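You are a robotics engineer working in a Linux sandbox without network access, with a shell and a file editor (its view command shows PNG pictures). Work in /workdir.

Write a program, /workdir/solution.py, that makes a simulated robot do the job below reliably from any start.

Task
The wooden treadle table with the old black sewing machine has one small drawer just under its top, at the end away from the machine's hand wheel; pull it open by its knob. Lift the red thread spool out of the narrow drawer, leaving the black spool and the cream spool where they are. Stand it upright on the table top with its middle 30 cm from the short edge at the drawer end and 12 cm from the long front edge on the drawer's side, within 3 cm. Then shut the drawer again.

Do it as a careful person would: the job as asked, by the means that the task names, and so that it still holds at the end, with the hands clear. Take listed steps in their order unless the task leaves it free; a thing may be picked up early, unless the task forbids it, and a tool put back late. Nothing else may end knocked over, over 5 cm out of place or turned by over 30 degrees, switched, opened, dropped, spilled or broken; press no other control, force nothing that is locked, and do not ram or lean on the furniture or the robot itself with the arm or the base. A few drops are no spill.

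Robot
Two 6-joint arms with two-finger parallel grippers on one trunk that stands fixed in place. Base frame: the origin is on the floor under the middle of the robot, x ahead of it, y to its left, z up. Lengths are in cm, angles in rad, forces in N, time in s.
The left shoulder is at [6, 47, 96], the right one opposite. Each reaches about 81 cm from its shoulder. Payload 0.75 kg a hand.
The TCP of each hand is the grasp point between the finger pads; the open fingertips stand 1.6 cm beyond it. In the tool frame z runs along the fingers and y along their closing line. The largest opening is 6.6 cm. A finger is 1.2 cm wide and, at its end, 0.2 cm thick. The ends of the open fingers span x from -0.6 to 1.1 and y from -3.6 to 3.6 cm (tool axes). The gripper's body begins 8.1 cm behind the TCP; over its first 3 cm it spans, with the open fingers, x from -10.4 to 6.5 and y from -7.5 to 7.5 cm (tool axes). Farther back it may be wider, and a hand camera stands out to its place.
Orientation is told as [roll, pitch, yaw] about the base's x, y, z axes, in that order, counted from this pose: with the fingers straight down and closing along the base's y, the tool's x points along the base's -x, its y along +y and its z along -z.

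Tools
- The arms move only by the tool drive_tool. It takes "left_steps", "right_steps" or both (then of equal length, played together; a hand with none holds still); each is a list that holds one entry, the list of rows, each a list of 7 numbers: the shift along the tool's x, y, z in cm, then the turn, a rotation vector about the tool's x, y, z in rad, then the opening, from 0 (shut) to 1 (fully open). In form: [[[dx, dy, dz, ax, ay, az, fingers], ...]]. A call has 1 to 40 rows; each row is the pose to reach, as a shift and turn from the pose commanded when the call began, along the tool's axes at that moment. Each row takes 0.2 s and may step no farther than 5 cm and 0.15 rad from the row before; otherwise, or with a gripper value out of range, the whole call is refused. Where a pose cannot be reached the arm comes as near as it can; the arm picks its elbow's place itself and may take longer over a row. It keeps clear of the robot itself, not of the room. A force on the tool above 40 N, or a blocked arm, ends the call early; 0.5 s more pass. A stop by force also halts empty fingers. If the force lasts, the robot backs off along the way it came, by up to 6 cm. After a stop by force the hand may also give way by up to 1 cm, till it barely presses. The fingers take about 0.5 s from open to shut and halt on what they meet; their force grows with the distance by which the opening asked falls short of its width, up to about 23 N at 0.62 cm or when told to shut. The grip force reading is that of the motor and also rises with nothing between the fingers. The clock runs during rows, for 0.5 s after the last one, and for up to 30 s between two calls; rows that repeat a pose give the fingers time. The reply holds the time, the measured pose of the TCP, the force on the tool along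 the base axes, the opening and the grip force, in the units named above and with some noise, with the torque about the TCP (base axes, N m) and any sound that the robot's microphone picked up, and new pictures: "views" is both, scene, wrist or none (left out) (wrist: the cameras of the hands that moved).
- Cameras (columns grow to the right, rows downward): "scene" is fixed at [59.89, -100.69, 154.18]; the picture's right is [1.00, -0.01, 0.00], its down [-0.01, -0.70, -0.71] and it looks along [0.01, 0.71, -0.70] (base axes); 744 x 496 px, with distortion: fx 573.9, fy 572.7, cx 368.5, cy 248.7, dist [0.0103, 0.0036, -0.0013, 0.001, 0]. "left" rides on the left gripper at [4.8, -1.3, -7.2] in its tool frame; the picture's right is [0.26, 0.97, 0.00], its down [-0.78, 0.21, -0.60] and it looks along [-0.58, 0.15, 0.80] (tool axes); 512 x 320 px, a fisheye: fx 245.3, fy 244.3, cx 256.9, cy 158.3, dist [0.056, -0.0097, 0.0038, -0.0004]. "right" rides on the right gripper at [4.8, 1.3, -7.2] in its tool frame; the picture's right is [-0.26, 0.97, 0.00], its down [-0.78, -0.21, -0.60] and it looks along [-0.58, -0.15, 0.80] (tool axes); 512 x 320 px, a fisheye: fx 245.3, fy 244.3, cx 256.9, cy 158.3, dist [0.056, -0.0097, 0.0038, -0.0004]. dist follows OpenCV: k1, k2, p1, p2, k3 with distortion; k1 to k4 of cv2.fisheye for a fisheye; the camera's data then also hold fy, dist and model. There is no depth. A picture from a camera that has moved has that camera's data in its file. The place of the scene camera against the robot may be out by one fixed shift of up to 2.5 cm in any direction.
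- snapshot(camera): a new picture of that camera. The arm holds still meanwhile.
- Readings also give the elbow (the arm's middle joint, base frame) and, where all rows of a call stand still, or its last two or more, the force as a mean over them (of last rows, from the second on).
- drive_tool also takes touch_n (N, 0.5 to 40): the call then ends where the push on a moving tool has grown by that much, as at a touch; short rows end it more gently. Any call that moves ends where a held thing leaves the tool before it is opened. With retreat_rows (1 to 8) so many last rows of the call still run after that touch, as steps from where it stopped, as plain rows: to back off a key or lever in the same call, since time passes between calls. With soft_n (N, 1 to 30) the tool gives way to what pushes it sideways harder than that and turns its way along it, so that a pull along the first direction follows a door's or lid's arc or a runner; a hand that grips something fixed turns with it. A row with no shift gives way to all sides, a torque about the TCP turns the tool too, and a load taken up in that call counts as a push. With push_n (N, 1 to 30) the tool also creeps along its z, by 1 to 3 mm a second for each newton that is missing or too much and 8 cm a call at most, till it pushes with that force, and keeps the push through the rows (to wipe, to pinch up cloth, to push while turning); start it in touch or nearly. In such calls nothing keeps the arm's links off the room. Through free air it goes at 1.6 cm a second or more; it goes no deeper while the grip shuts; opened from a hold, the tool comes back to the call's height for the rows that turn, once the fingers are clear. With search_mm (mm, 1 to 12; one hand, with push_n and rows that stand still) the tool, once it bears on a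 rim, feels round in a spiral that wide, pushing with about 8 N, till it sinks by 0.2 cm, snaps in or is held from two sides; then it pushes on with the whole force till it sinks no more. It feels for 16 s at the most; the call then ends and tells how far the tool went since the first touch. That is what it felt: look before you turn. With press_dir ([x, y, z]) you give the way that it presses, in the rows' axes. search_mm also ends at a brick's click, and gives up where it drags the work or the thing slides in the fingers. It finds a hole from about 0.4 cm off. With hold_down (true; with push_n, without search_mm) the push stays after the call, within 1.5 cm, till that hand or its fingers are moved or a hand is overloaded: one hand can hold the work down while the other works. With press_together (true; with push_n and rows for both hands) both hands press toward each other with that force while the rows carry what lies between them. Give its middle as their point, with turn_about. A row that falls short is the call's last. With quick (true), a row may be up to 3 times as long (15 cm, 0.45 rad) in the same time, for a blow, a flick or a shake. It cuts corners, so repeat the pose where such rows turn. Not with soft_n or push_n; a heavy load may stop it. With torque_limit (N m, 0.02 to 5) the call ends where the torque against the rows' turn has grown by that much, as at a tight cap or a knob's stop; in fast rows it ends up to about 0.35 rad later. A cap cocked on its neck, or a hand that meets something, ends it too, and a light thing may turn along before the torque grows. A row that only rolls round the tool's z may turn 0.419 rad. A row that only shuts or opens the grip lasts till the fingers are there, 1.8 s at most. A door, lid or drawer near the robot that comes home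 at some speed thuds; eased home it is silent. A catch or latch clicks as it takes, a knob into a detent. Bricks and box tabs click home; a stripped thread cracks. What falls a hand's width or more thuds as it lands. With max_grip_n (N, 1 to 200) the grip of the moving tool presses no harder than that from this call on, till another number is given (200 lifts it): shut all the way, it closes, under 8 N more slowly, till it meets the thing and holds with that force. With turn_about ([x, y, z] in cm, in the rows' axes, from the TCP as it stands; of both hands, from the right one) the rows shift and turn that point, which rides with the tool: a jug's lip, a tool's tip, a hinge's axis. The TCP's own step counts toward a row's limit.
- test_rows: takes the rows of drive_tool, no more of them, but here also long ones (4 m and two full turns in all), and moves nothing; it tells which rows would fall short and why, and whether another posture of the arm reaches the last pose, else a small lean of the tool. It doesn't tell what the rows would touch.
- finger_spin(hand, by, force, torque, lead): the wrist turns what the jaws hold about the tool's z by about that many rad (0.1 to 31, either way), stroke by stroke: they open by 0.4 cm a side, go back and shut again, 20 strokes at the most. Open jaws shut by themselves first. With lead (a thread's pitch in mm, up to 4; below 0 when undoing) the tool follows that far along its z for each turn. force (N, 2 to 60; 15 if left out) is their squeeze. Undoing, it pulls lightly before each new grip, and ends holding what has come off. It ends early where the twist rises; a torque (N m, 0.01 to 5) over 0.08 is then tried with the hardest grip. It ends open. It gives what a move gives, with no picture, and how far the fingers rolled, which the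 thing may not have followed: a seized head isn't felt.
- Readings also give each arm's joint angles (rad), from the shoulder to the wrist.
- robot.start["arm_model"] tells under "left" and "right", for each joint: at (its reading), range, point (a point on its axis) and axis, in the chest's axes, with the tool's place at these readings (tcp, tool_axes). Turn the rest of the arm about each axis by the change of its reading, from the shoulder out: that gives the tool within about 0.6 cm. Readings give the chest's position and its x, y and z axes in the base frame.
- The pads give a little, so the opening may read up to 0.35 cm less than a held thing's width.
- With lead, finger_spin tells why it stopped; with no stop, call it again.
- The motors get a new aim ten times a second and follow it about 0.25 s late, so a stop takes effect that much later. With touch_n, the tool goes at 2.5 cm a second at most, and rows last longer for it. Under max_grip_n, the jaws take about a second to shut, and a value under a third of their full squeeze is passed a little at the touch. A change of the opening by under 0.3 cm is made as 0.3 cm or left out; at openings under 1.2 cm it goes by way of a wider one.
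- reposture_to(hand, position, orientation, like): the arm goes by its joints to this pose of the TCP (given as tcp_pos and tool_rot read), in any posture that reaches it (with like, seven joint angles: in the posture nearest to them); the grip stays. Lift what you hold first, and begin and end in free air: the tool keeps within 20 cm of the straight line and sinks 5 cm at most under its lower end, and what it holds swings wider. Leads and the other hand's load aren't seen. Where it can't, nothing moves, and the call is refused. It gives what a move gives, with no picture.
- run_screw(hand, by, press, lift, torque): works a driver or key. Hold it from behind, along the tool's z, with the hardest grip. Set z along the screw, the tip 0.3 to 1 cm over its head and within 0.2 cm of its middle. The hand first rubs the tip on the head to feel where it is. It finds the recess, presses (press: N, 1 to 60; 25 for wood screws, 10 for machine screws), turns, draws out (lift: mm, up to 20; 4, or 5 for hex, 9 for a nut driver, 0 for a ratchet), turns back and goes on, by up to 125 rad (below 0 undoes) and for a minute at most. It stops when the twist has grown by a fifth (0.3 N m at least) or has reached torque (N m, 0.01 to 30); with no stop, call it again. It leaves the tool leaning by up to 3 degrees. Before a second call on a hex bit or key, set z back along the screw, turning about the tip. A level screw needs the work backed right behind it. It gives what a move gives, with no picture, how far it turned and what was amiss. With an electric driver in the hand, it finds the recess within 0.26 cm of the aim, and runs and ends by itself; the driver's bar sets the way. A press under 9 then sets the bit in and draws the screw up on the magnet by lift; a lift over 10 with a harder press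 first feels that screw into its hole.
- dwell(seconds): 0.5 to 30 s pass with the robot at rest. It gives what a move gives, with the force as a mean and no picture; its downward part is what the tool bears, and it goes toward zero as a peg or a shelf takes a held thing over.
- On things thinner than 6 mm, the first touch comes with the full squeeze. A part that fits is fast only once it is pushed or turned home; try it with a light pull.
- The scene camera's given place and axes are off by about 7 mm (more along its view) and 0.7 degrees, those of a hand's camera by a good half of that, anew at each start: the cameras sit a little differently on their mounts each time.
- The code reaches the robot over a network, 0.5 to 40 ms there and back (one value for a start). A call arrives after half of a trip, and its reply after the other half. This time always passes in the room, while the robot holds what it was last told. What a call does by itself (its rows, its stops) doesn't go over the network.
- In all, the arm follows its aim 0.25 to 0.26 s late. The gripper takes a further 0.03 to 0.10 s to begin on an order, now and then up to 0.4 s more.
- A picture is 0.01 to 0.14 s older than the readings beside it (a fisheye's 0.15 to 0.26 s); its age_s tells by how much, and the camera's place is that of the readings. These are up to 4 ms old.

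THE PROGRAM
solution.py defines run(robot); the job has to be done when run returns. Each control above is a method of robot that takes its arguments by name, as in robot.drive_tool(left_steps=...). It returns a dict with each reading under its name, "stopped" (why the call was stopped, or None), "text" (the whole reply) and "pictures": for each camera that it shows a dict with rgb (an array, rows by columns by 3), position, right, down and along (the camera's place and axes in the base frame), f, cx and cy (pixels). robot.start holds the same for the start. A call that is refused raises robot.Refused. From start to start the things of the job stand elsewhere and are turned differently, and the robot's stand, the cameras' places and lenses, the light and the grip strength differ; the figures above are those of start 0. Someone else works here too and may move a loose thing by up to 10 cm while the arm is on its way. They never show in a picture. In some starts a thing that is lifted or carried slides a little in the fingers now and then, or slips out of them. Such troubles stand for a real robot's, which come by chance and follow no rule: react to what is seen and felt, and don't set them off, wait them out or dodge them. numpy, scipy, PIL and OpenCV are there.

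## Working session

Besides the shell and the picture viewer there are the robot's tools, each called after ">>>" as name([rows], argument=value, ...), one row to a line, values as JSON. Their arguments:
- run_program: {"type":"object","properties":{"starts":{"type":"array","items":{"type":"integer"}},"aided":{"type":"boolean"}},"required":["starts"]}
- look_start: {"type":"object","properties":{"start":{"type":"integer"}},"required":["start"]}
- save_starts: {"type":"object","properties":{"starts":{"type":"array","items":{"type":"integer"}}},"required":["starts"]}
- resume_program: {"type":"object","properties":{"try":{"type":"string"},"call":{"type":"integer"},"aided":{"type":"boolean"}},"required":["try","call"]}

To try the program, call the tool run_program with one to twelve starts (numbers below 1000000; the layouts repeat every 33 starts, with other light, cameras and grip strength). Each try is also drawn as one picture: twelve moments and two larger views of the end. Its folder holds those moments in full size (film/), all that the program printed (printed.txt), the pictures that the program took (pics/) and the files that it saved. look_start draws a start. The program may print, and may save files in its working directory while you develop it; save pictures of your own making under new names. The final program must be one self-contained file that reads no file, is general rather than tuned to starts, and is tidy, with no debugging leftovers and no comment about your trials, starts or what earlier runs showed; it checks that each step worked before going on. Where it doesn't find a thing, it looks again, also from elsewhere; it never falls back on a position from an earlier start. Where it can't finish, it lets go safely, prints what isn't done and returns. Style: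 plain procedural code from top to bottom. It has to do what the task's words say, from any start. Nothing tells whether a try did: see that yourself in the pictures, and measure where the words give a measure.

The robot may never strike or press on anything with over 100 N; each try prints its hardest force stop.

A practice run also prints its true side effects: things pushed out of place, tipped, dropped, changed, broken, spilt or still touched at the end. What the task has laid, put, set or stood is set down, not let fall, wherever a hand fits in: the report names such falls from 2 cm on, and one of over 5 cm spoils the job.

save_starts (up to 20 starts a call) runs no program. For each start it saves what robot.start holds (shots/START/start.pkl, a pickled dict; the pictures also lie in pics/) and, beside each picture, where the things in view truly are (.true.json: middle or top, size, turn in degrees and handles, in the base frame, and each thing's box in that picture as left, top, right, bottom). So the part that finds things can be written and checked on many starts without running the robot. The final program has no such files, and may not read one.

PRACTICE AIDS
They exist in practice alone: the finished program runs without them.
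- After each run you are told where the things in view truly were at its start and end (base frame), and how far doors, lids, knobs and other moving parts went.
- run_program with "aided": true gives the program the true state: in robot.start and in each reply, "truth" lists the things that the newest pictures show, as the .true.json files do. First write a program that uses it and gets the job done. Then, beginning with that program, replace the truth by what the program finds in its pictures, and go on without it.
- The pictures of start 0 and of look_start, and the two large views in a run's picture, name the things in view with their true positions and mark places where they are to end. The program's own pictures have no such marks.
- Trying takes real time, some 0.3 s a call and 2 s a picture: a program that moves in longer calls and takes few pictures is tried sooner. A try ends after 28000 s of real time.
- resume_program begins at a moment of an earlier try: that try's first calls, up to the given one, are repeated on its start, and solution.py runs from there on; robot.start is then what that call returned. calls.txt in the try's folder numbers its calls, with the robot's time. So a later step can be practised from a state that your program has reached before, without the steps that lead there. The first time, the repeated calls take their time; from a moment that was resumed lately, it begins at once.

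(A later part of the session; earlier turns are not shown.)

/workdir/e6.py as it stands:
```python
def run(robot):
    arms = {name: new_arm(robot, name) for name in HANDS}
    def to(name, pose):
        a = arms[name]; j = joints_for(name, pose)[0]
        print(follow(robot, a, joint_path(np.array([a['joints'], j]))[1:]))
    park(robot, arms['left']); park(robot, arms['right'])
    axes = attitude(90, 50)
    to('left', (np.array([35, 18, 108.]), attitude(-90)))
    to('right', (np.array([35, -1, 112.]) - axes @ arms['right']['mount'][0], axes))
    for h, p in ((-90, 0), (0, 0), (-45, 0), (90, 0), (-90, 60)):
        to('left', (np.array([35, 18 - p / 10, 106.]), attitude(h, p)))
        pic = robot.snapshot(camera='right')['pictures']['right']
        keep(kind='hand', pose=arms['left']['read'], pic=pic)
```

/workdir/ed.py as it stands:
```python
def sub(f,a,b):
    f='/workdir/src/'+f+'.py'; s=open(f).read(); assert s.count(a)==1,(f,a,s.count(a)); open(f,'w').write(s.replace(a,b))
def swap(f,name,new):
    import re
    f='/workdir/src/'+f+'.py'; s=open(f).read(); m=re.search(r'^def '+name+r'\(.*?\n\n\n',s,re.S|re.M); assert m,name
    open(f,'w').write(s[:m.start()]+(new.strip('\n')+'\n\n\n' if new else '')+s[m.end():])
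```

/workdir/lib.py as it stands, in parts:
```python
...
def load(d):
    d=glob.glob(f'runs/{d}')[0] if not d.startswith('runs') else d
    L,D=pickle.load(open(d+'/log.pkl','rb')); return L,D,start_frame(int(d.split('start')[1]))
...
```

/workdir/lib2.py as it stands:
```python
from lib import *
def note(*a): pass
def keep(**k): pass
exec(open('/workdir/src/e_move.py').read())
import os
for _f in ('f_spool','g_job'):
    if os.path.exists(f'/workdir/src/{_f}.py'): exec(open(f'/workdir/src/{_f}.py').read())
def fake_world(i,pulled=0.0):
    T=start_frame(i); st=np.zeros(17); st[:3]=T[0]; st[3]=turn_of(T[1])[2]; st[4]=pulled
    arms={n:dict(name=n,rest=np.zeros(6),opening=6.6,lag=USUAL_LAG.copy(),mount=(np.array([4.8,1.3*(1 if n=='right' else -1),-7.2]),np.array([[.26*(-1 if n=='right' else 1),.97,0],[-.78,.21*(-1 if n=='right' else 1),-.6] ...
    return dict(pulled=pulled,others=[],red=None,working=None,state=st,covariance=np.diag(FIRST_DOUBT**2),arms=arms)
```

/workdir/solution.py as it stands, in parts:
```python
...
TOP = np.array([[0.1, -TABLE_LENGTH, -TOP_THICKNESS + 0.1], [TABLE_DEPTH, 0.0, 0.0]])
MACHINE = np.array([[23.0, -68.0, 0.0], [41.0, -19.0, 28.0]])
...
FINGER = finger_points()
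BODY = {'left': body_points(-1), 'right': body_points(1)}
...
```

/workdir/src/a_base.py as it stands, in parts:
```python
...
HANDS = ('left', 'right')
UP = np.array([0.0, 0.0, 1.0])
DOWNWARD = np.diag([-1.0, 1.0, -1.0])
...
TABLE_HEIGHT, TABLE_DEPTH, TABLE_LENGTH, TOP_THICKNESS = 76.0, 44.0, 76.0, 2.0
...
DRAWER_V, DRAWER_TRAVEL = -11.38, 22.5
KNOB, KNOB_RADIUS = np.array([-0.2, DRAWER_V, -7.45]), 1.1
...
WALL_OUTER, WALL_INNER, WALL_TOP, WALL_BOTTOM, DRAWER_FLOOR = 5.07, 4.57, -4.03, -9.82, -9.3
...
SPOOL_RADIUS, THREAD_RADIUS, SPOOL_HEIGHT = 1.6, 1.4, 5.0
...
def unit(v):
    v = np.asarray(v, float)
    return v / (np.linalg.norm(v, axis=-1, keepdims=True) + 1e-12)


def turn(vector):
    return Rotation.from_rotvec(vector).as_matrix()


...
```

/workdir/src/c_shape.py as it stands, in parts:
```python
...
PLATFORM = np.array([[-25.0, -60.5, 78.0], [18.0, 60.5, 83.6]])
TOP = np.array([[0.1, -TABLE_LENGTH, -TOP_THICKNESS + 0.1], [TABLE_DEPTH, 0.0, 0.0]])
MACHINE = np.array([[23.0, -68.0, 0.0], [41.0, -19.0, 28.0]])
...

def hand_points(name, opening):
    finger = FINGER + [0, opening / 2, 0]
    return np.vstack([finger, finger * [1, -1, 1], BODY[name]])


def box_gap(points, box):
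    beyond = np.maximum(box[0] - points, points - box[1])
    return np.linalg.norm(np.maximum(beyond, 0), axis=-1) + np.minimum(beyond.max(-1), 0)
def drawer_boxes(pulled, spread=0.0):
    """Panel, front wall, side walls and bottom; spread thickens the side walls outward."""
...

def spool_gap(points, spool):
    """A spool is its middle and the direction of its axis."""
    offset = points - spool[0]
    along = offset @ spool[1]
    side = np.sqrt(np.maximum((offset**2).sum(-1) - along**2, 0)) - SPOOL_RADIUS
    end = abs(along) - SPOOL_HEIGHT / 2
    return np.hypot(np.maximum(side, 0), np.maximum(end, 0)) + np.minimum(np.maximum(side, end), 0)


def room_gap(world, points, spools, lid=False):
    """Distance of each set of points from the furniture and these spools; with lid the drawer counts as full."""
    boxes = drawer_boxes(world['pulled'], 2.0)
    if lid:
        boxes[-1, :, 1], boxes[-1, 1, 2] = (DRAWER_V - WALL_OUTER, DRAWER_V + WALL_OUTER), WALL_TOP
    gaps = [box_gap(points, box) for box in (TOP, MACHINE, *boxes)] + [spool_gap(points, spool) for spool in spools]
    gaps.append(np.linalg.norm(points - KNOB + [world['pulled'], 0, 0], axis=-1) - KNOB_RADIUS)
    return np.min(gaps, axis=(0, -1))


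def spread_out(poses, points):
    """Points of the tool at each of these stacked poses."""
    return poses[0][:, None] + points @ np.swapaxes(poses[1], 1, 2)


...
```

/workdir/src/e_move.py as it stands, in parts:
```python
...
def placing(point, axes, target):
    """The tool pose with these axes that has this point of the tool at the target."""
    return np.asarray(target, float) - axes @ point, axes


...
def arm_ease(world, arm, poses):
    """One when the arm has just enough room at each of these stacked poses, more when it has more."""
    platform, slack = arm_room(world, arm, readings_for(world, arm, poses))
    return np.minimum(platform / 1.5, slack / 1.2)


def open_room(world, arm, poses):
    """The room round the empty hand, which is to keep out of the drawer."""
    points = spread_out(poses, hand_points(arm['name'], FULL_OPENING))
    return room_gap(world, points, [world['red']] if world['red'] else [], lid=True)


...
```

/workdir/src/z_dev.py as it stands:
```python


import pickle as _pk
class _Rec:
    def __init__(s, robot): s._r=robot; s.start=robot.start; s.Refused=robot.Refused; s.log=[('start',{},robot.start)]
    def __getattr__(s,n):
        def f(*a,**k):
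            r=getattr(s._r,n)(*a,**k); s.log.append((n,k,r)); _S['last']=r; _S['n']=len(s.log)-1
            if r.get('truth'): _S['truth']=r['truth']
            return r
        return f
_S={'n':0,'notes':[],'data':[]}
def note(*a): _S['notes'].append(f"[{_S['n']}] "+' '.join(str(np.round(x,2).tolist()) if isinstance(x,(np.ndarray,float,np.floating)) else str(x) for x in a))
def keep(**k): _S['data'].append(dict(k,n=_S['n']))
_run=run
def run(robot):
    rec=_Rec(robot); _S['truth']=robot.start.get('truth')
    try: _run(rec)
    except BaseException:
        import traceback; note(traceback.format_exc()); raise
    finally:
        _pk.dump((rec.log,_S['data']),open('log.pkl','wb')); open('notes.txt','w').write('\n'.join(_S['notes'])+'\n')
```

```bash
cd /workdir && cat > p7.py <<'E'
from ed import *
swap('a_base','attitude','''
def attitude(heading, pitch=0.0, roll=0.0, spin=0.0):
    """Fingers leaning by pitch toward the heading and by roll to the left of it, spun about themselves (degrees)."""
    heading, pitch, roll, spin = [np.radians(angle)[..., None] for angle in (heading, pitch, roll, spin)]
    return turn(heading * UP) @ turn(roll * [1, 0, 0]) @ turn(pitch * [0, -1, 0]) @ DOWNWARD @ turn(spin * UP)
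''')
swap('c_shape','hand_points','''
def hand_points(name, opening):
    """Points on the hand's surface at this opening, or at each of several."""
    finger = FINGER + np.multiply.outer(opening, [[0, 0.5, 0]])
    body = np.broadcast_to(BODY[name], finger.shape[:-2] + BODY[name].shape)
    return np.concatenate([finger, finger * [1, -1, 1], body], -2)
''')
swap('c_shape','box_gap','''
def gap_from(*beyond):
    """Signed distance from how far a point is beyond each of a body's square faces."""
    return np.sqrt(sum(np.maximum(b, 0)**2 for b in beyond)) + np.minimum(np.maximum.reduce(beyond), 0)


def box_gap(points, box):
    return gap_from(*[abs(points[..., i] - float(low + high) / 2) - float(high - low) / 2
                      for i, (low, high) in enumerate(box.T)])
''')
swap('c_shape','spool_gap','''
def spool_gap(points, spool):
    """A spool is its middle and the direction of its axis."""
    offset = [points[..., i] - float(spool[0][i]) for i in range(3)]
    along = sum(offset[i] * float(spool[1][i]) for i in range(3))
    side = np.sqrt(np.maximum(sum(part**2 for part in offset) - along**2, 0))
    return gap_from(side - SPOOL_RADIUS, abs(along) - SPOOL_HEIGHT / 2)


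def spool_points(spool, radius=SPOOL_RADIUS, levels=(-2.5, -1.2, 0, 1.2, 2.5)):
    middle, axis = spool
    across = unit(np.cross(axis, (0.6, 0.7, 0.4)))
    ring = turn(np.linspace(0, 2 * np.pi, 12, endpoint=False)[:, None] * axis) @ across
    return np.vstack([middle + level * axis + radius * ring for level in levels])
''')
swap('c_shape','room_gap','''
def room_gap(world, points, lid=False):
    """Distance of each set of points from the furniture; with lid the drawer counts as full."""
    points, boxes = points.astype(np.float32), drawer_boxes(world['pulled'], 2.0)
    if lid:
        boxes[-1, :, 1], boxes[-1, 1, 2] = (DRAWER_V - WALL_OUTER, DRAWER_V + WALL_OUTER), WALL_TOP
    rounded = ((TOP + [[0.5], [-0.5]], 0.5), (np.array([KNOB, KNOB]) - [world['pulled'], 0, 0], KNOB_RADIUS))
    gaps = [box_gap(points, box).min(-1) - radius for box, radius in rounded]
    return np.min(gaps + [box_gap(points, box).min(-1) for box in (MACHINE, *boxes)], axis=0)


def spools_gap(points, spools):
    points = points.astype(np.float32)
    return np.min([np.full(points.shape[:-2], 99.0)] + [spool_gap(points, spool).min(-1) for spool in spools], axis=0)
''')
sub('c_shape',"TOP = np.array([[0.1, -TABLE_LENGTH, -TOP_THICKNESS + 0.1], [TABLE_DEPTH, 0.0, 0.0]])","TOP = np.array([[0.05, -TABLE_LENGTH, -TOP_THICKNESS], [TABLE_DEPTH, 0.0, 0.0]])")
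sub('e_move',"""    return room_gap(world, points, [world['red']] if world['red'] else [], lid=True)""",
"""    return np.minimum(room_gap(world, points, lid=True), spools_gap(points, [world['red']] if world['red'] else []))""")
sub('e_move',"""    return np.asarray(target, float) - axes @ point, axes""","""    return np.asarray(target, float) - (axes @ np.asarray(point, float)[..., None])[..., 0], axes""")
E
python3 p7.py; cat > src/f_spool.py <<'E'
# ---------------------------------------------------------------- planning at close quarters

def search(merit, bounds, rounds=12):
    """The best row of figures within these bounds, by a random search that narrows down, and its merit."""
    rng, (low, high) = np.random.default_rng(0), np.array(bounds, float).T
    rows = rng.uniform(low, high, (400, len(low)))
    merits = merit(rows)
    for i in range(rounds):
        best = np.argsort(-merits)[:max(3, 24 - 3 * i)]
        change = rng.normal(size=(90, len(low))) * (high - low) * 0.18 * 0.8**i * rng.uniform(0.2, 1, (90, 1))
        fresh = np.clip(rows[rng.choice(best, 90)] + change, low, high)
        rows, merits = np.vstack([rows[best], fresh]), np.r_[merits[best], merit(fresh)]
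    return rows[np.argmax(merits)], merits.max()


def level_way(heading):
    return attitude(heading) @ [-1.0, 0, 0]


def upright(spool):
    return abs(spool[1][2]) > 0.7


def pinch_poses(spool, rows):
    """Poses that pinch the spool, and the shifts by which the hand gets clear of the top's edge from there."""
    heading, pitch, inset, along, aside, _, back, rise = rows.T
    grip = np.c_[0.3 - 0.08 * inset, aside, 1.6 - inset]
    poses = placing(grip, attitude(heading, pitch), spool[0] + along[:, None] * spool[1])
    return poses, rise[:, None] * UP - back[:, None] * level_way(heading)


def pinch_room(world, arm, spool, rows):
    """The least room that the hand and the spool have on the way in and out, and the arm's ease."""
    poses, out = pinch_poses(spool, rows)
    hand = spread_out(poses, hand_points(arm['name'], rows[:, 5]))
    slim, whole = spool_points(spool, SPOOL_RADIUS - 0.5, (-2, 0, 2.3)), spool_points(spool)
    gaps = [spools_gap(hand, [spool]), spools_gap(hand + 0.5 * out[:, None], [spool])]
    for share, lift in ((0, 0), (0.3, 0), (0.65, 0), (1, 0), (1, 1.2), (1, 2.8), (1, 5)):
        shift = (share * out + lift * UP)[:, None]
        gaps += [room_gap(world, hand + shift), 0.8 * spools_gap(hand + shift, world['others'])]
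        if share:
            gaps += [room_gap(world, slim + shift), 1.5 * spools_gap(whole + shift, world['others'])]
    lifted = poses[0] + out + max(3.5 - spool[0][2], 0) * UP - out * UP, poses[1]
    return np.min(gaps, axis=0), np.minimum(arm_ease(world, arm, poses), arm_ease(world, arm, lifted))


def plan_pinch(world, arm, spool):
    def merit(rows):
        room, ease = pinch_room(world, arm, spool, rows)
        firm = 0.15 * np.minimum(rows[:, 2], 1.0) - 0.06 * np.maximum(rows[:, 3], 0.3)
        return np.minimum(room, 0.8) + 0.4 * np.minimum(ease - 1, 0) + firm - 0.01 * rows[:, 6]

    row, value = search(merit, [(-110, 110), (-15, 60), (0.4, 1.8), (-0.8, 1.6), (-0.3, 0.3), (3.7, 5.0), (0, 7), (1, 6)])
    room, ease = pinch_room(world, arm, spool, row[None])
    return row, value, room[0], ease[0]


E
cat > q6.py <<'E'
from lib2 import *
S=pickle.load(open('survey.pkl','rb'))
ids=sorted(S,key=lambda i:S[i]['spools'][0][0])[int(sys.argv[1]):28:2]
for i in ids:
    s=S[i]; w=fake_world(i,22.5); w['others']=[(p,UP) for p in s['spools'][1:]]; red=(s['spools'][0],UP)
    t=time.time(); o=[]
    for n in HANDS:
        r,v,room,ease=plan_pinch(w,w['arms'][n],red)
        if v>-0.5: o.append('%s room %.2f ease %.1f %s'%(n[0],room,ease,np.round(r,1).tolist()))
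    print(i,np.round(red[0][:2]-[0,DRAWER_V],1),*o,'%.0fs'%(time.time()-t),sep=' | ',flush=True)
E
export OMP_NUM_THREADS=1; (python3 q6.py 0 > o0.txt & python3 q6.py 1 > o1.txt; wait); paste -d'\n' o0.txt o1.txt
```

```text
6 | [-17.    2.8] | l room -0.37 ease 1.3 [-90.1, 15.2, 1.4, 0.3, 0.0, 4.7, 0.0, 2.4] | r room -0.37 ease 2.9 [90.0, 25.6, 1.7, 0.1, 0.2, 4.8, 0.1, 4.3] | 1s
21 | [-16.8  -0.2] | l room 0.76 ease 4.3 [-0.9, 1.2, 0.6, 1.5, -0.0, 4.7, 0.0, 1.0] | 1s
20 | [-15.4  -0.6] | r room 0.70 ease 4.8 [32.1, -10.5, 0.7, 1.6, 0.0, 4.6, 0.0, 4.2] | 1s
27 | [-13.8   0.5] | l room 0.83 ease 1.1 [-62.8, 1.9, 1.0, 1.1, -0.0, 4.9, 0.1, 1.1] | r room 0.84 ease 3.3 [-61.9, -6.6, 1.3, 0.6, -0.0, 4.9, 0.1, 3.7] | 1s
25 | [-13.5  -0.5] | l room 0.82 ease 4.3 [78.2, -13.0, 1.6, 0.2, 0.1, 4.9, 0.0, 3.5] | r room 0.81 ease 1.4 [92.8, 24.9, 1.0, 0.3, -0.0, 4.9, 0.6, 5.0] | 1s
3 | [-12.5  -2.1] | l room 0.83 ease 2.5 [-77.6, 23.1, 1.0, 0.3, -0.1, 5.0, 0.0, 5.1] | r room 0.80 ease 1.4 [-95.3, 17.9, 1.2, 0.1, -0.0, 4.9, 0.0, 5.5] | 1s
26 | [-12.4   0.5] | l room 0.80 ease 4.1 [62.8, 8.3, 1.1, 0.2, 0.1, 4.9, 0.0, 4.1] | r room 0.83 ease 1.1 [65.7, 26.0, 0.6, 1.2, -0.1, 5.0, 0.0, 3.7] | 1s
18 | [-11.4   1.9] | l room 0.90 ease 4.1 [91.4, 11.1, 1.2, 0.2, -0.0, 5.0, 0.0, 3.8] | r room 0.76 ease -1.2 [81.8, 40.7, 0.4, 1.6, 0.0, 4.8, 0.9, 5.4] | 1s
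7 | [-11.4  -0.7] | l room 0.81 ease 3.3 [-68.4, 14.8, 1.0, 0.3, 0.0, 4.9, 0.0, 1.2] | r room 0.80 ease 1.1 [110.0, 4.9, 1.0, 0.3, 0.0, 4.9, 0.0, 1.5] | 1s
24 | [-11.3  -1.6] | l room 0.81 ease 4.4 [-74.8, 7.2, 1.0, 1.5, 0.0, 4.9, 0.0, 1.1] | r room 0.80 ease -1.8 [93.2, 12.9, 0.5, 1.6, -0.0, 4.8, 0.4, 5.1] | 1s
31 | [-11.2  -1. ] | l room 0.80 ease 1.8 [-54.9, 25.3, 1.0, 0.9, -0.0, 4.8, 0.0, 1.1] | r room 0.80 ease 2.6 [90.7, 23.2, 1.0, 0.9, 0.0, 4.9, 0.2, 3.6] | 1s
2 | [-7.9  1.5] | l room 0.79 ease 1.3 [-62.9, -14.9, 0.8, 1.2, -0.0, 4.9, 0.5, 5.0] | 1s
5 | [-7.7 -2.9] | l room 0.63 ease 1.7 [-92.8, 19.4, 0.9, 1.5, 0.0, 4.5, 0.3, 1.8] | r room 0.73 ease 1.1 [-90.0, 12.8, 0.8, 1.6, -0.1, 4.8, 0.6, 1.4] | 1s
29 | [-7.5  2.9] | l room 0.65 ease 2.4 [90.0, 13.1, 0.9, 0.7, 0.1, 4.7, 0.1, 3.9] | r room 0.74 ease -2.1 [86.2, 24.5, 0.7, 1.6, 0.2, 5.0, 1.4, 3.5] | 1s
13 | [-6.6 -2.9] | l room 0.33 ease 1.1 [74.7, -15.0, 0.5, 1.6, 0.0, 3.9, 0.0, 2.8] | r room 0.17 ease 1.6 [-81.6, 5.4, 0.9, 1.5, -0.0, 4.2, 0.0, 5.9] | 1s
32 | [-5.7 -1.5] | l room 0.74 ease 2.0 [-86.9, 17.2, 0.9, 1.6, 0.1, 4.9, 0.0, 1.5] | r room 0.71 ease 2.2 [-92.0, -11.7, 1.0, 1.6, 0.1, 4.8, 0.0, 3.4] | 1s
15 | [-5.6  2. ] | l room 0.66 ease 1.1 [-87.0, 16.8, 1.0, 1.5, 0.2, 4.9, 0.1, 1.3] | r room 0.80 ease 1.3 [69.6, 30.1, 0.8, 0.4, -0.1, 5.0, 0.1, 4.4] | 1s
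9 | [-5.5  2.4] | l room 0.72 ease 1.0 [74.2, 27.9, 0.6, 0.6, -0.2, 5.0, 1.2, 5.6] | r room 0.81 ease 1.1 [75.2, 34.4, 0.6, 1.4, 0.0, 4.9, 0.7, 2.7] | 1s
10 | [-5.   0.2] | l room 0.79 ease 2.6 [-48.4, 16.9, 0.4, 1.6, 0.0, 4.8, 0.5, 1.5] | r room 0.79 ease 2.8 [40.8, 15.7, 0.9, 1.6, 0.1, 4.9, 0.0, 2.3] | 1s
11 | [-3.1  2.4] | l room 0.01 ease 1.0 [27.7, 41.6, 0.4, 1.4, 0.2, 3.7, 3.2, 2.8] | r room 0.14 ease 2.4 [44.7, 43.9, 0.6, 0.9, 0.3, 4.2, 0.0, 5.6] | 1s
19 | [-2.5  2.8] | r room -0.22 ease 1.3 [53.6, 46.5, 0.6, 1.4, -0.1, 3.9, 6.9, 5.2] | 1s
30 | [-2.3 -2.9] | l room -0.09 ease 1.8 [-48.6, 45.4, 0.4, 1.6, -0.2, 3.7, 4.8, 5.5] | 1s
14 | [1.  0.6] | l room 0.10 ease 1.6 [2.1, 45.3, 0.5, 0.9, 0.1, 3.7, 5.7, 2.7] | 1s
1 | [ 1.2 -2.9] | 1s
0 | [1.3 2.3] | r room -0.29 ease 1.2 [19.5, 60.0, 0.7, 0.7, 0.3, 3.8, 4.3, 3.0] | 1s
8 | [2.7 1.1] | l room -0.43 ease 1.4 [6.5, 46.1, 1.5, -0.8, 0.3, 3.7, 3.8, 1.4] | 1s
17 | [2.9 1.5] | 1s
28 | [ 2.9 -1.8] | 1s
```

```bash
cd /workdir && ls && wc -l src/*.py && cat mk.sh && cat src/a_base.py src/b_arm.py
```

```text
ba.pkl
col.py
d1.py
d2.py
d3.py
d4.py
d5.py
d6.py
d7.py
d8.py
dev.py
dev_pre.py
e1.py
e2.py
e3.py
e4.py
e5.py
e6.py
ed.py
exp1.py
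exp2.py
exp3.py
exp4.py
exp5.py
fing.py
geo.py
kin.py
lib.py
lib2.py
looks.pkl
m0.png
m1.png
m2.png
mk.sh
mont.py
mot.py
o0.txt
o1.txt
ov.py
p1.py
p2.py
p3.py
p4.py
p5.py
p6.py
p7.py
pics
pnp.py
pnp2.py
q1.py
q2.py
q3.py
q4.py
q5.py
q6.py
runs
shots
show.py
solution.py
src
start0
survey.pkl
t1.py
t2.py
t3.py
t4.py
t5.py
t6.py
vis0.py
z.png
z2.png
  105 src/a_base.py
  116 src/b_arm.py
  115 src/c_shape.py
  253 src/d_see.py
  356 src/e_move.py
   57 src/f_spool.py
   22 src/z_dev.py
 1024 total
#!/bin/bash
cat src/a_base.py src/b_arm.py src/c_shape.py src/d_see.py src/e_move.py "$@" src/z_dev.py > solution.py
python3 -m pyflakes solution.py 2>/dev/null || python3 -c "import ast;ast.parse(open('solution.py').read())"
"""Take the red spool out of the treadle table's drawer, stand it on the top and shut the drawer.

Lengths are in cm. The table's frame has its origin at the top's front corner at the drawer end,
u runs into the table, v along the front edge (away from the table) and w up.
A pose is a pair (position, rotation matrix).
"""
from contextlib import suppress

import cv2
import numpy as np
from scipy.optimize import least_squares, minimize
from scipy.spatial.transform import Rotation

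HANDS = ('left', 'right')
UP = np.array([0.0, 0.0, 1.0])
DOWNWARD = np.diag([-1.0, 1.0, -1.0])

# The table, its drawer (when shut) and a spool.
TABLE_HEIGHT, TABLE_DEPTH, TABLE_LENGTH, TOP_THICKNESS = 76.0, 44.0, 76.0, 2.0
VENEER_INSET = 0.69
DRAWER_V, DRAWER_TRAVEL = -11.38, 22.5
KNOB, KNOB_RADIUS = np.array([-0.2, DRAWER_V, -7.45]), 1.1
PANEL = np.array([[1.86, DRAWER_V - 5.72, -10.35], [2.8, DRAWER_V + 5.72, -2.3]])
WALL_OUTER, WALL_INNER, WALL_TOP, WALL_BOTTOM, DRAWER_FLOOR = 5.07, 4.57, -4.03, -9.82, -9.3
DRAWER_FRONT, DRAWER_BACK = 3.44, 31.0
SPOOL_RADIUS, THREAD_RADIUS, SPOOL_HEIGHT = 1.6, 1.4, 5.0
GOAL = np.array([12.0, -30.0])


# ---------------------------------------------------------------- poses and cameras

def unit(v):
    v = np.asarray(v, float)
    return v / (np.linalg.norm(v, axis=-1, keepdims=True) + 1e-12)


def turn(vector):
    return Rotation.from_rotvec(vector).as_matrix()


def turn_of(matrix):
    return Rotation.from_matrix(matrix).as_rotvec()


def chain(a, b):
    return a[0] + a[1] @ b[0], a[1] @ b[1]


def inverse(a):
    return -a[1].T @ a[0], a[1].T


def nudge(pose, x):
    return pose[0] + x[:3], turn(x[3:6]) @ pose[1]


def carry(pose, points):
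    return pose[0] + np.asarray(points, float) @ pose[1].T


def attitude(heading, pitch=0.0, roll=0.0, spin=0.0):
    """Fingers leaning by pitch toward the heading and by roll to the left of it, spun about themselves (degrees)."""
    heading, pitch, roll, spin = [np.radians(angle)[..., None] for angle in (heading, pitch, roll, spin)]
    return turn(heading * UP) @ turn(roll * [1, 0, 0]) @ turn(pitch * [0, -1, 0]) @ DOWNWARD @ turn(spin * UP)


def camera_pose(pic):
    axes = np.array([pic['right'], pic['down'], pic['along']], float).T
    return np.array(pic['position'], float), Rotation.from_matrix(axes).as_matrix()


def pixels(pic, eye, points):
    """Where points show in a picture taken from the pose eye."""
    c = (np.asarray(points, float) - eye[0]) @ eye[1]
    k = pic['dist']
    if pic['model'] == 'fisheye':
        r = np.hypot(c[..., 0], c[..., 1]) + 1e-9
        t = np.minimum(np.arctan2(r, c[..., 2]), 1.6)
        s = t * (1 + t**2 * (k[0] + t**2 * (k[1] + t**2 * (k[2] + t**2 * k[3])))) / r
        x, y = c[..., 0] * s, c[..., 1] * s
    else:
        depth = np.maximum(c[..., 2], 1e-3)
        a, b = c[..., 0] / depth, c[..., 1] / depth
        q = np.minimum(a * a + b * b, 2.0)
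        s = 1 + q * (k[0] + q * (k[1] + q * k[4]))
        x = a * s + 2 * k[2] * a * b + k[3] * (q + 2 * a * a)
        y = b * s + 2 * k[3] * a * b + k[2] * (q + 2 * b * b)
    return np.stack([pic['cx'] + pic['f'] * x, pic['cy'] + pic['fy'] * y], -1)


def in_picture(pic, uv, border=3):
    height, width = pic['rgb'].shape[:2]
    return ((uv > border) & (uv < [width - 1 - border, height - 1 - border])).all(-1)


def sample(image, uv):
    grid = uv.reshape(uv.shape[0], -1, 2).astype(np.float32)
    values = cv2.remap(image, grid[..., 0], grid[..., 1], cv2.INTER_LINEAR, borderMode=cv2.BORDER_REPLICATE)
    return values.reshape(uv.shape[:-1] + image.shape[2:])


def ramp(value, low, high):
    return np.clip((value - low) / (high - low), 0, 1)


# ---------------------------------------------------------------- the arms

SHOULDER = {'left': np.array([6.0, 47.0, 96.0]), 'right': np.array([6.0, -47.0, 96.0])}
UPPER_ARM, ELBOW_BEND, FOREARM, HAND_LENGTH = 30.585, 0.196, 30.0, 20.0
JOINT_SIGNS = {'left': np.array([-1, 1, 1, -1, 1, -1]), 'right': np.ones(6)}
LINK_TO_TOOL = np.array([[0.0, 0, 1], [0, 1, 0], [-1, 0, 0]])
FULL_OPENING = 6.6
# How far each joint trails its command when it falls (first row) and rises, in rad.
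USUAL_LAG = np.array([[-0.003, -0.027, -0.009, -0.003, -0.004, -0.003],
                      [0.003, 0.008, 0.007, 0.003, 0.004, 0.003]])


class Unfinished(Exception):
    """A step of the job that could not be done."""


def forward(name, joints):
    """The tool's pose in the base frame for joint angles (or rows of them)."""
    joints = np.asarray(joints)
    upper = joints[..., 1] + ELBOW_BEND - np.pi / 2
    lower = upper + joints[..., 2] - ELBOW_BEND
    upper_arm = Rotation.from_euler('ZY', np.stack([joints[..., 0], upper], -1)).as_matrix()
    forearm = Rotation.from_euler('ZY', np.stack([joints[..., 0], lower], -1)).as_matrix()
    axes = forearm @ Rotation.from_euler('XYX', joints[..., 3:]).as_matrix() @ LINK_TO_TOOL
    return SHOULDER[name] + UPPER_ARM * upper_arm[..., 0] + FOREARM * forearm[..., 0] + HAND_LENGTH * axes[..., 2], axes


def joints_for(name, pose):
    """Joint angles for a tool pose (or rows of them) in the base frame, and the reach to spare."""
    wrist = pose[0] - HAND_LENGTH * pose[1][..., 2] - SHOULDER[name]
    span = np.linalg.norm(wrist, axis=-1)
    reach = np.clip(span, 5, UPPER_ARM + FOREARM - 0.3)
    bearing, dip = np.arctan2(wrist[..., 1], wrist[..., 0]), -np.arcsin(wrist[..., 2] / span)
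    upper = dip - np.arccos((UPPER_ARM**2 + reach**2 - FOREARM**2) / (2 * UPPER_ARM * reach))
    lower = dip + np.arccos((FOREARM**2 + reach**2 - UPPER_ARM**2) / (2 * FOREARM * reach))
    forearm = Rotation.from_euler('ZY', np.stack([bearing, lower], -1)).as_matrix()
    hand = Rotation.from_matrix(np.swapaxes(forearm, -1, -2) @ pose[1] @ LINK_TO_TOOL.T).as_euler('XYX')
    arm = np.stack([bearing, upper - ELBOW_BEND + np.pi / 2, lower - upper + ELBOW_BEND], -1)
    return np.concatenate([arm, hand], -1), UPPER_ARM + FOREARM - span


def take_readings(arm, reply):
    name = arm['name']
    axes = Rotation.from_euler('xyz', reply[name + '_tool_rot']).as_matrix() @ DOWNWARD
    arm['read'] = np.array(reply[name + '_tcp_pos'], float), axes
    arm['joints'] = np.delete(reply[name + '_joint angles'], 2) * JOINT_SIGNS[name]
    arm['width'] = reply[name + '_gripper_width']
    arm['force'] = np.array(reply[name + '_ft_force'], float)  # DEV


def anchor(robot, arm, reply):
    """Rows count from the commanded pose, so make that a known one: the pose read in this reply."""
    name = arm['name']
    take_readings(arm, reply)
    arm['command'], arm['lead'] = arm['read'], np.zeros(6)
    with suppress(robot.Refused):
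        take_readings(arm, robot.reposture_to(hand=name, position=reply[name + '_tcp_pos'],
                                              orientation=reply[name + '_tool_rot'],
                                              like=reply[name + '_joint angles']))


def difference(a, b):
    return np.r_[a[0] - b[0], turn_of(a[1] @ b[1].T)]


def between(a, b, step=3.0, swing=0.09):
    """Poses along the straight way from a to b, without a."""
    way = difference(b, a)
    count = int(max(1, np.ceil(np.linalg.norm(way[:3]) / step), np.ceil(np.linalg.norm(way[3:]) / swing)))
    return [nudge(a, way * (i + 1) / count) for i in range(count)]


def send(robot, arm, commands, **options):
    """One call through these commanded poses. Returns why it ended short of them, or None."""
    rows = []
    for command in commands:
        shift, axes = chain(inverse(arm['command']), command)
        rows.append([*shift.tolist(), *turn_of(axes).tolist(), arm['opening'] / FULL_OPENING])
    reply = robot.drive_tool(**{arm['name'] + '_steps': [rows]}, **options)
    take_readings(arm, reply)
    arm['command'] = commands[-1]
    short = [text for key, text in reply.items() if 'out of reach' in key]
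    if reply['stopped']:
        arm['command'], arm['lead'] = arm['read'], np.zeros(6)
    elif short:
        note('SHORT', short)  # DEV
        anchor(robot, arm, reply)
    return reply['stopped'] or (short[0] if short else None)


def follow(robot, arm, path, free=True, **options):
    """Lead the joints' readings through these rows of angles, commanding each joint ahead by its lag.

    Returns why the move was stopped, or None. Moves in free air update the lags.
    """
    joints, run_up, commands = arm['joints'], np.zeros(6), []
    for after in path:
        change, joints = after - joints, after
        run_up = np.where(change * run_up > 0, run_up + change, change)
        arm['lead'] = np.where(abs(run_up) > 0.001, np.where(run_up > 0, arm['lag'][1], arm['lag'][0]), arm['lead'])
        last = commands[-1] if commands else arm['command']
        commands += between(last, forward(arm['name'], joints + arm['lead']), 4.8, 0.14)
    commands.append(commands[-1])
    for first in range(0, len(commands), 40):
        stopped = send(robot, arm, commands[first:first + 40], **options)
        if stopped:
            return stopped
    short = joints - arm['joints']
    if free and abs(short).max() < 0.05:
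        for j in np.flatnonzero(abs(run_up) > 0.001):
            side = int(run_up[j] > 0)
            arm['lag'][side, j] = np.clip(arm['lag'][side, j] + 0.8 * short[j],
                                          USUAL_LAG[side, j] - 0.03, USUAL_LAG[side, j] + 0.03)
    return None
```

```bash
cd /workdir && cat src/c_shape.py src/f_spool.py src/z_dev.py
```

```text
# ---------------------------------------------------------------- shapes and room to move

# A finger's cross-sections: tool z, least and greatest x, and its inner and outer face from the pad.
FINGER_SECTIONS = np.array([[-8.1, -2.2, 2.2, 0.8, 2.8], [-6.2, -2.2, 2.2, 0.75, 2.8], [-5.5, -2.75, 2.65, 0.65, 2.85],
                            [-4.5, -2.6, 2.6, 0.55, 2.8], [-3.5, -2.2, 1.9, 0.45, 2.6], [1.6, -0.2, 0.8, 0.0, 0.28]])
FINGERTIP = np.array([0.3, 0.0, 1.6])
PLATFORM = np.array([[-25.0, -60.5, 78.0], [18.0, 60.5, 83.6]])
TOP = np.array([[0.05, -TABLE_LENGTH, -TOP_THICKNESS], [TABLE_DEPTH, 0.0, 0.0]])
MACHINE = np.array([[23.0, -68.0, 0.0], [41.0, -19.0, 28.0]])


def finger_points():
    points = []
    for z in np.r_[np.arange(1.6, -6, -0.45), -6.6, -7.3, -8.1]:
        low, high, inner, outer = [np.interp(z, FINGER_SECTIONS[:, 0], FINGER_SECTIONS[:, i]) for i in range(1, 5)]
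        points += [(x, y, z) for x in np.linspace(low, high, 3 if z > -1.5 else 4) for y in (inner, outer)]
    return np.array(points)


def box_edge_points(low, high, step=1.5):
    ticks = [np.linspace(a, b, int(np.ceil((b - a) / step)) + 1) for a, b in zip(low, high)]
    grid = np.stack(np.meshgrid(*ticks, indexing='ij'), -1).reshape(-1, 3)
    return grid[(np.isclose(grid, low) | np.isclose(grid, high)).sum(1) >= 2]


def body_points(side):
    return np.vstack([box_edge_points((-2.3, -7.55, -11.0), (2.3, 7.55, -8.1)),
                      box_edge_points((-10.6, -2.3, -13.5), (-4.5, 2.3, -9.2), 2.3),
                      box_edge_points((4.1, 1.5 * side - 1.1, -9.1), (6.5, 1.5 * side + 1.1, -6.6)),
                      box_edge_points((-2.6, -2.6, -22.0), (2.6, 2.6, -10.0), 2.6)])


FINGER = finger_points()
BODY = {'left': body_points(-1), 'right': body_points(1)}


def hand_points(name, opening):
    """Points on the hand's surface at this opening, or at each of several."""
    finger = FINGER + np.multiply.outer(opening, [[0, 0.5, 0]])
    body = np.broadcast_to(BODY[name], finger.shape[:-2] + BODY[name].shape)
    return np.concatenate([finger, finger * [1, -1, 1], body], -2)


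def gap_from(*beyond):
    """Signed distance from how far a point is beyond each of a body's square faces."""
    return np.sqrt(sum(np.maximum(b, 0)**2 for b in beyond)) + np.minimum(np.maximum.reduce(beyond), 0)


def box_gap(points, box):
    return gap_from(*[abs(points[..., i] - float(low + high) / 2) - float(high - low) / 2
                      for i, (low, high) in enumerate(box.T)])


def drawer_boxes(pulled, spread=0.0):
    """Panel, front wall, side walls and bottom; spread thickens the side walls outward."""
    v, outer = DRAWER_V, WALL_OUTER + spread
    boxes = np.array([PANEL,
                      [[PANEL[1, 0], v - WALL_OUTER, WALL_BOTTOM], [DRAWER_FRONT, v + WALL_OUTER, WALL_TOP]],
                      [[PANEL[1, 0], v + WALL_INNER, WALL_BOTTOM], [DRAWER_BACK, v + outer, WALL_TOP]],
                      [[PANEL[1, 0], v - outer, WALL_BOTTOM], [DRAWER_BACK, v - WALL_INNER, WALL_TOP]],
                      [[PANEL[1, 0], v - outer, WALL_BOTTOM - spread], [DRAWER_BACK, v + outer, DRAWER_FLOOR]]])
    return boxes - [pulled, 0, 0]


def spool_gap(points, spool):
    """A spool is its middle and the direction of its axis."""
    offset = [points[..., i] - float(spool[0][i]) for i in range(3)]
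    along = sum(offset[i] * float(spool[1][i]) for i in range(3))
    side = np.sqrt(np.maximum(sum(part**2 for part in offset) - along**2, 0))
    return gap_from(side - SPOOL_RADIUS, abs(along) - SPOOL_HEIGHT / 2)


def spool_points(spool, radius=SPOOL_RADIUS, levels=(-2.5, -1.2, 0, 1.2, 2.5)):
    middle, axis = spool
    across = unit(np.cross(axis, (0.6, 0.7, 0.4)))
    ring = turn(np.linspace(0, 2 * np.pi, 12, endpoint=False)[:, None] * axis) @ across
    return np.vstack([middle + level * axis + radius * ring for level in levels])


def room_gap(world, points, lid=False):
    """Distance of each set of points from the furniture; with lid the drawer counts as full."""
    points, boxes = points.astype(np.float32), drawer_boxes(world['pulled'], 2.0)
    if lid:
        boxes[-1, :, 1], boxes[-1, 1, 2] = (DRAWER_V - WALL_OUTER, DRAWER_V + WALL_OUTER), WALL_TOP
    rounded = ((TOP + [[0.5], [-0.5]], 0.5), (np.array([KNOB, KNOB]) - [world['pulled'], 0, 0], KNOB_RADIUS))
    gaps = [box_gap(points, box).min(-1) - radius for box, radius in rounded]
    return np.min(gaps + [box_gap(points, box).min(-1) for box in (MACHINE, *boxes)], axis=0)


def spools_gap(points, spools):
    points = points.astype(np.float32)
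    return np.min([np.full(points.shape[:-2], 99.0)] + [spool_gap(points, spool).min(-1) for spool in spools], axis=0)


def spread_out(poses, points):
    """Points of the tool at each of these stacked poses."""
    return poses[0][:, None] + points @ np.swapaxes(poses[1], 1, 2)


def platform_gap(name, joints):
    """How far the hand and the forearm are from the robot's own platform."""
    poses = forward(name, joints)
    wrist = poses[0] - HAND_LENGTH * poses[1][..., 2]
    forearm = forward(name, joints * [1, 1, 1, 0, 0, 0])[1][..., 2]
    gaps = [box_gap(wrist - back * forearm, PLATFORM) - radius for back, radius in ((0, 3.0), (4, 3.2), (8, 4.2))]
    return np.min([box_gap(spread_out(poses, BODY[name]), PLATFORM).min(-1), *gaps], axis=0)


def joint_slack(joints):
    """How far joint angles are from their ends and from a stretched elbow or wrist, roughly in cm."""
    _, shoulder, elbow, twist, bend, spin = joints.T
    return np.min([15 * (1.2 - shoulder), 6 * (elbow - 0.4), 10 * (bend - 0.17), 10 * (2.17 - bend),
                   6 * (3.0 - abs(twist)), 6 * (3.0 - abs(spin))], axis=0)


# ---------------------------------------------------------------- planning at close quarters

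def search(merit, bounds, rounds=12):
    """The best row of figures within these bounds, by a random search that narrows down, and its merit."""
    rng, (low, high) = np.random.default_rng(0), np.array(bounds, float).T
    rows = rng.uniform(low, high, (400, len(low)))
    merits = merit(rows)
    for i in range(rounds):
        best = np.argsort(-merits)[:max(3, 24 - 3 * i)]
        change = rng.normal(size=(90, len(low))) * (high - low) * 0.18 * 0.8**i * rng.uniform(0.2, 1, (90, 1))
        fresh = np.clip(rows[rng.choice(best, 90)] + change, low, high)
        rows, merits = np.vstack([rows[best], fresh]), np.r_[merits[best], merit(fresh)]
    return rows[np.argmax(merits)], merits.max()


def level_way(heading):
    return attitude(heading) @ [-1.0, 0, 0]


def upright(spool):
    return abs(spool[1][2]) > 0.7


def pinch_poses(spool, rows):
    """Poses that pinch the spool, and the shifts by which the hand gets clear of the top's edge from there."""
    heading, pitch, inset, along, aside, _, back, rise = rows.T
    grip = np.c_[0.3 - 0.08 * inset, aside, 1.6 - inset]
    poses = placing(grip, attitude(heading, pitch), spool[0] + along[:, None] * spool[1])
    return poses, rise[:, None] * UP - back[:, None] * level_way(heading)


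def pinch_room(world, arm, spool, rows):
    """The least room that the hand and the spool have on the way in and out, and the arm's ease."""
    poses, out = pinch_poses(spool, rows)
    hand = spread_out(poses, hand_points(arm['name'], rows[:, 5]))
    slim, whole = spool_points(spool, SPOOL_RADIUS - 0.5, (-2, 0, 2.3)), spool_points(spool)
    gaps = [spools_gap(hand, [spool]), spools_gap(hand + 0.5 * out[:, None], [spool])]
    for share, lift in ((0, 0), (0.3, 0), (0.65, 0), (1, 0), (1, 1.2), (1, 2.8), (1, 5)):
        shift = (share * out + lift * UP)[:, None]
        gaps += [room_gap(world, hand + shift), 0.8 * spools_gap(hand + shift, world['others'])]
        if share:
            gaps += [room_gap(world, slim + shift), 1.5 * spools_gap(whole + shift, world['others'])]
    lifted = poses[0] + out + max(3.5 - spool[0][2], 0) * UP - out * UP, poses[1]
    return np.min(gaps, axis=0), np.minimum(arm_ease(world, arm, poses), arm_ease(world, arm, lifted))


def plan_pinch(world, arm, spool):
    def merit(rows):
        room, ease = pinch_room(world, arm, spool, rows)
        firm = 0.15 * np.minimum(rows[:, 2], 1.0) - 0.06 * np.maximum(rows[:, 3], 0.3)
        return np.minimum(room, 0.8) + 0.4 * np.minimum(ease - 1, 0) + firm - 0.01 * rows[:, 6]

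    row, value = search(merit, [(-110, 110), (-15, 60), (0.4, 1.8), (-0.8, 1.6), (-0.3, 0.3), (3.7, 5.0), (0, 7), (1, 6)])
    room, ease = pinch_room(world, arm, spool, row[None])
    return row, value, room[0], ease[0]




import pickle as _pk
class _Rec:
    def __init__(s, robot): s._r=robot; s.start=robot.start; s.Refused=robot.Refused; s.log=[('start',{},robot.start)]
    def __getattr__(s,n):
        def f(*a,**k):
            r=getattr(s._r,n)(*a,**k); s.log.append((n,k,r)); _S['last']=r; _S['n']=len(s.log)-1
            if r.get('truth'): _S['truth']=r['truth']
            return r
        return f
_S={'n':0,'notes':[],'data':[]}
def note(*a): _S['notes'].append(f"[{_S['n']}] "+' '.join(str(np.round(x,2).tolist()) if isinstance(x,(np.ndarray,float,np.floating)) else str(x) for x in a))
def keep(**k): _S['data'].append(dict(k,n=_S['n']))
_run=run
def run(robot):
    rec=_Rec(robot); _S['truth']=robot.start.get('truth')
    try: _run(rec)
    except BaseException:
        import traceback; note(traceback.format_exc()); raise
    finally:
        _pk.dump((rec.log,_S['data']),open('log.pkl','wb')); open('notes.txt','w').write('\n'.join(_S['notes'])+'\n')
```

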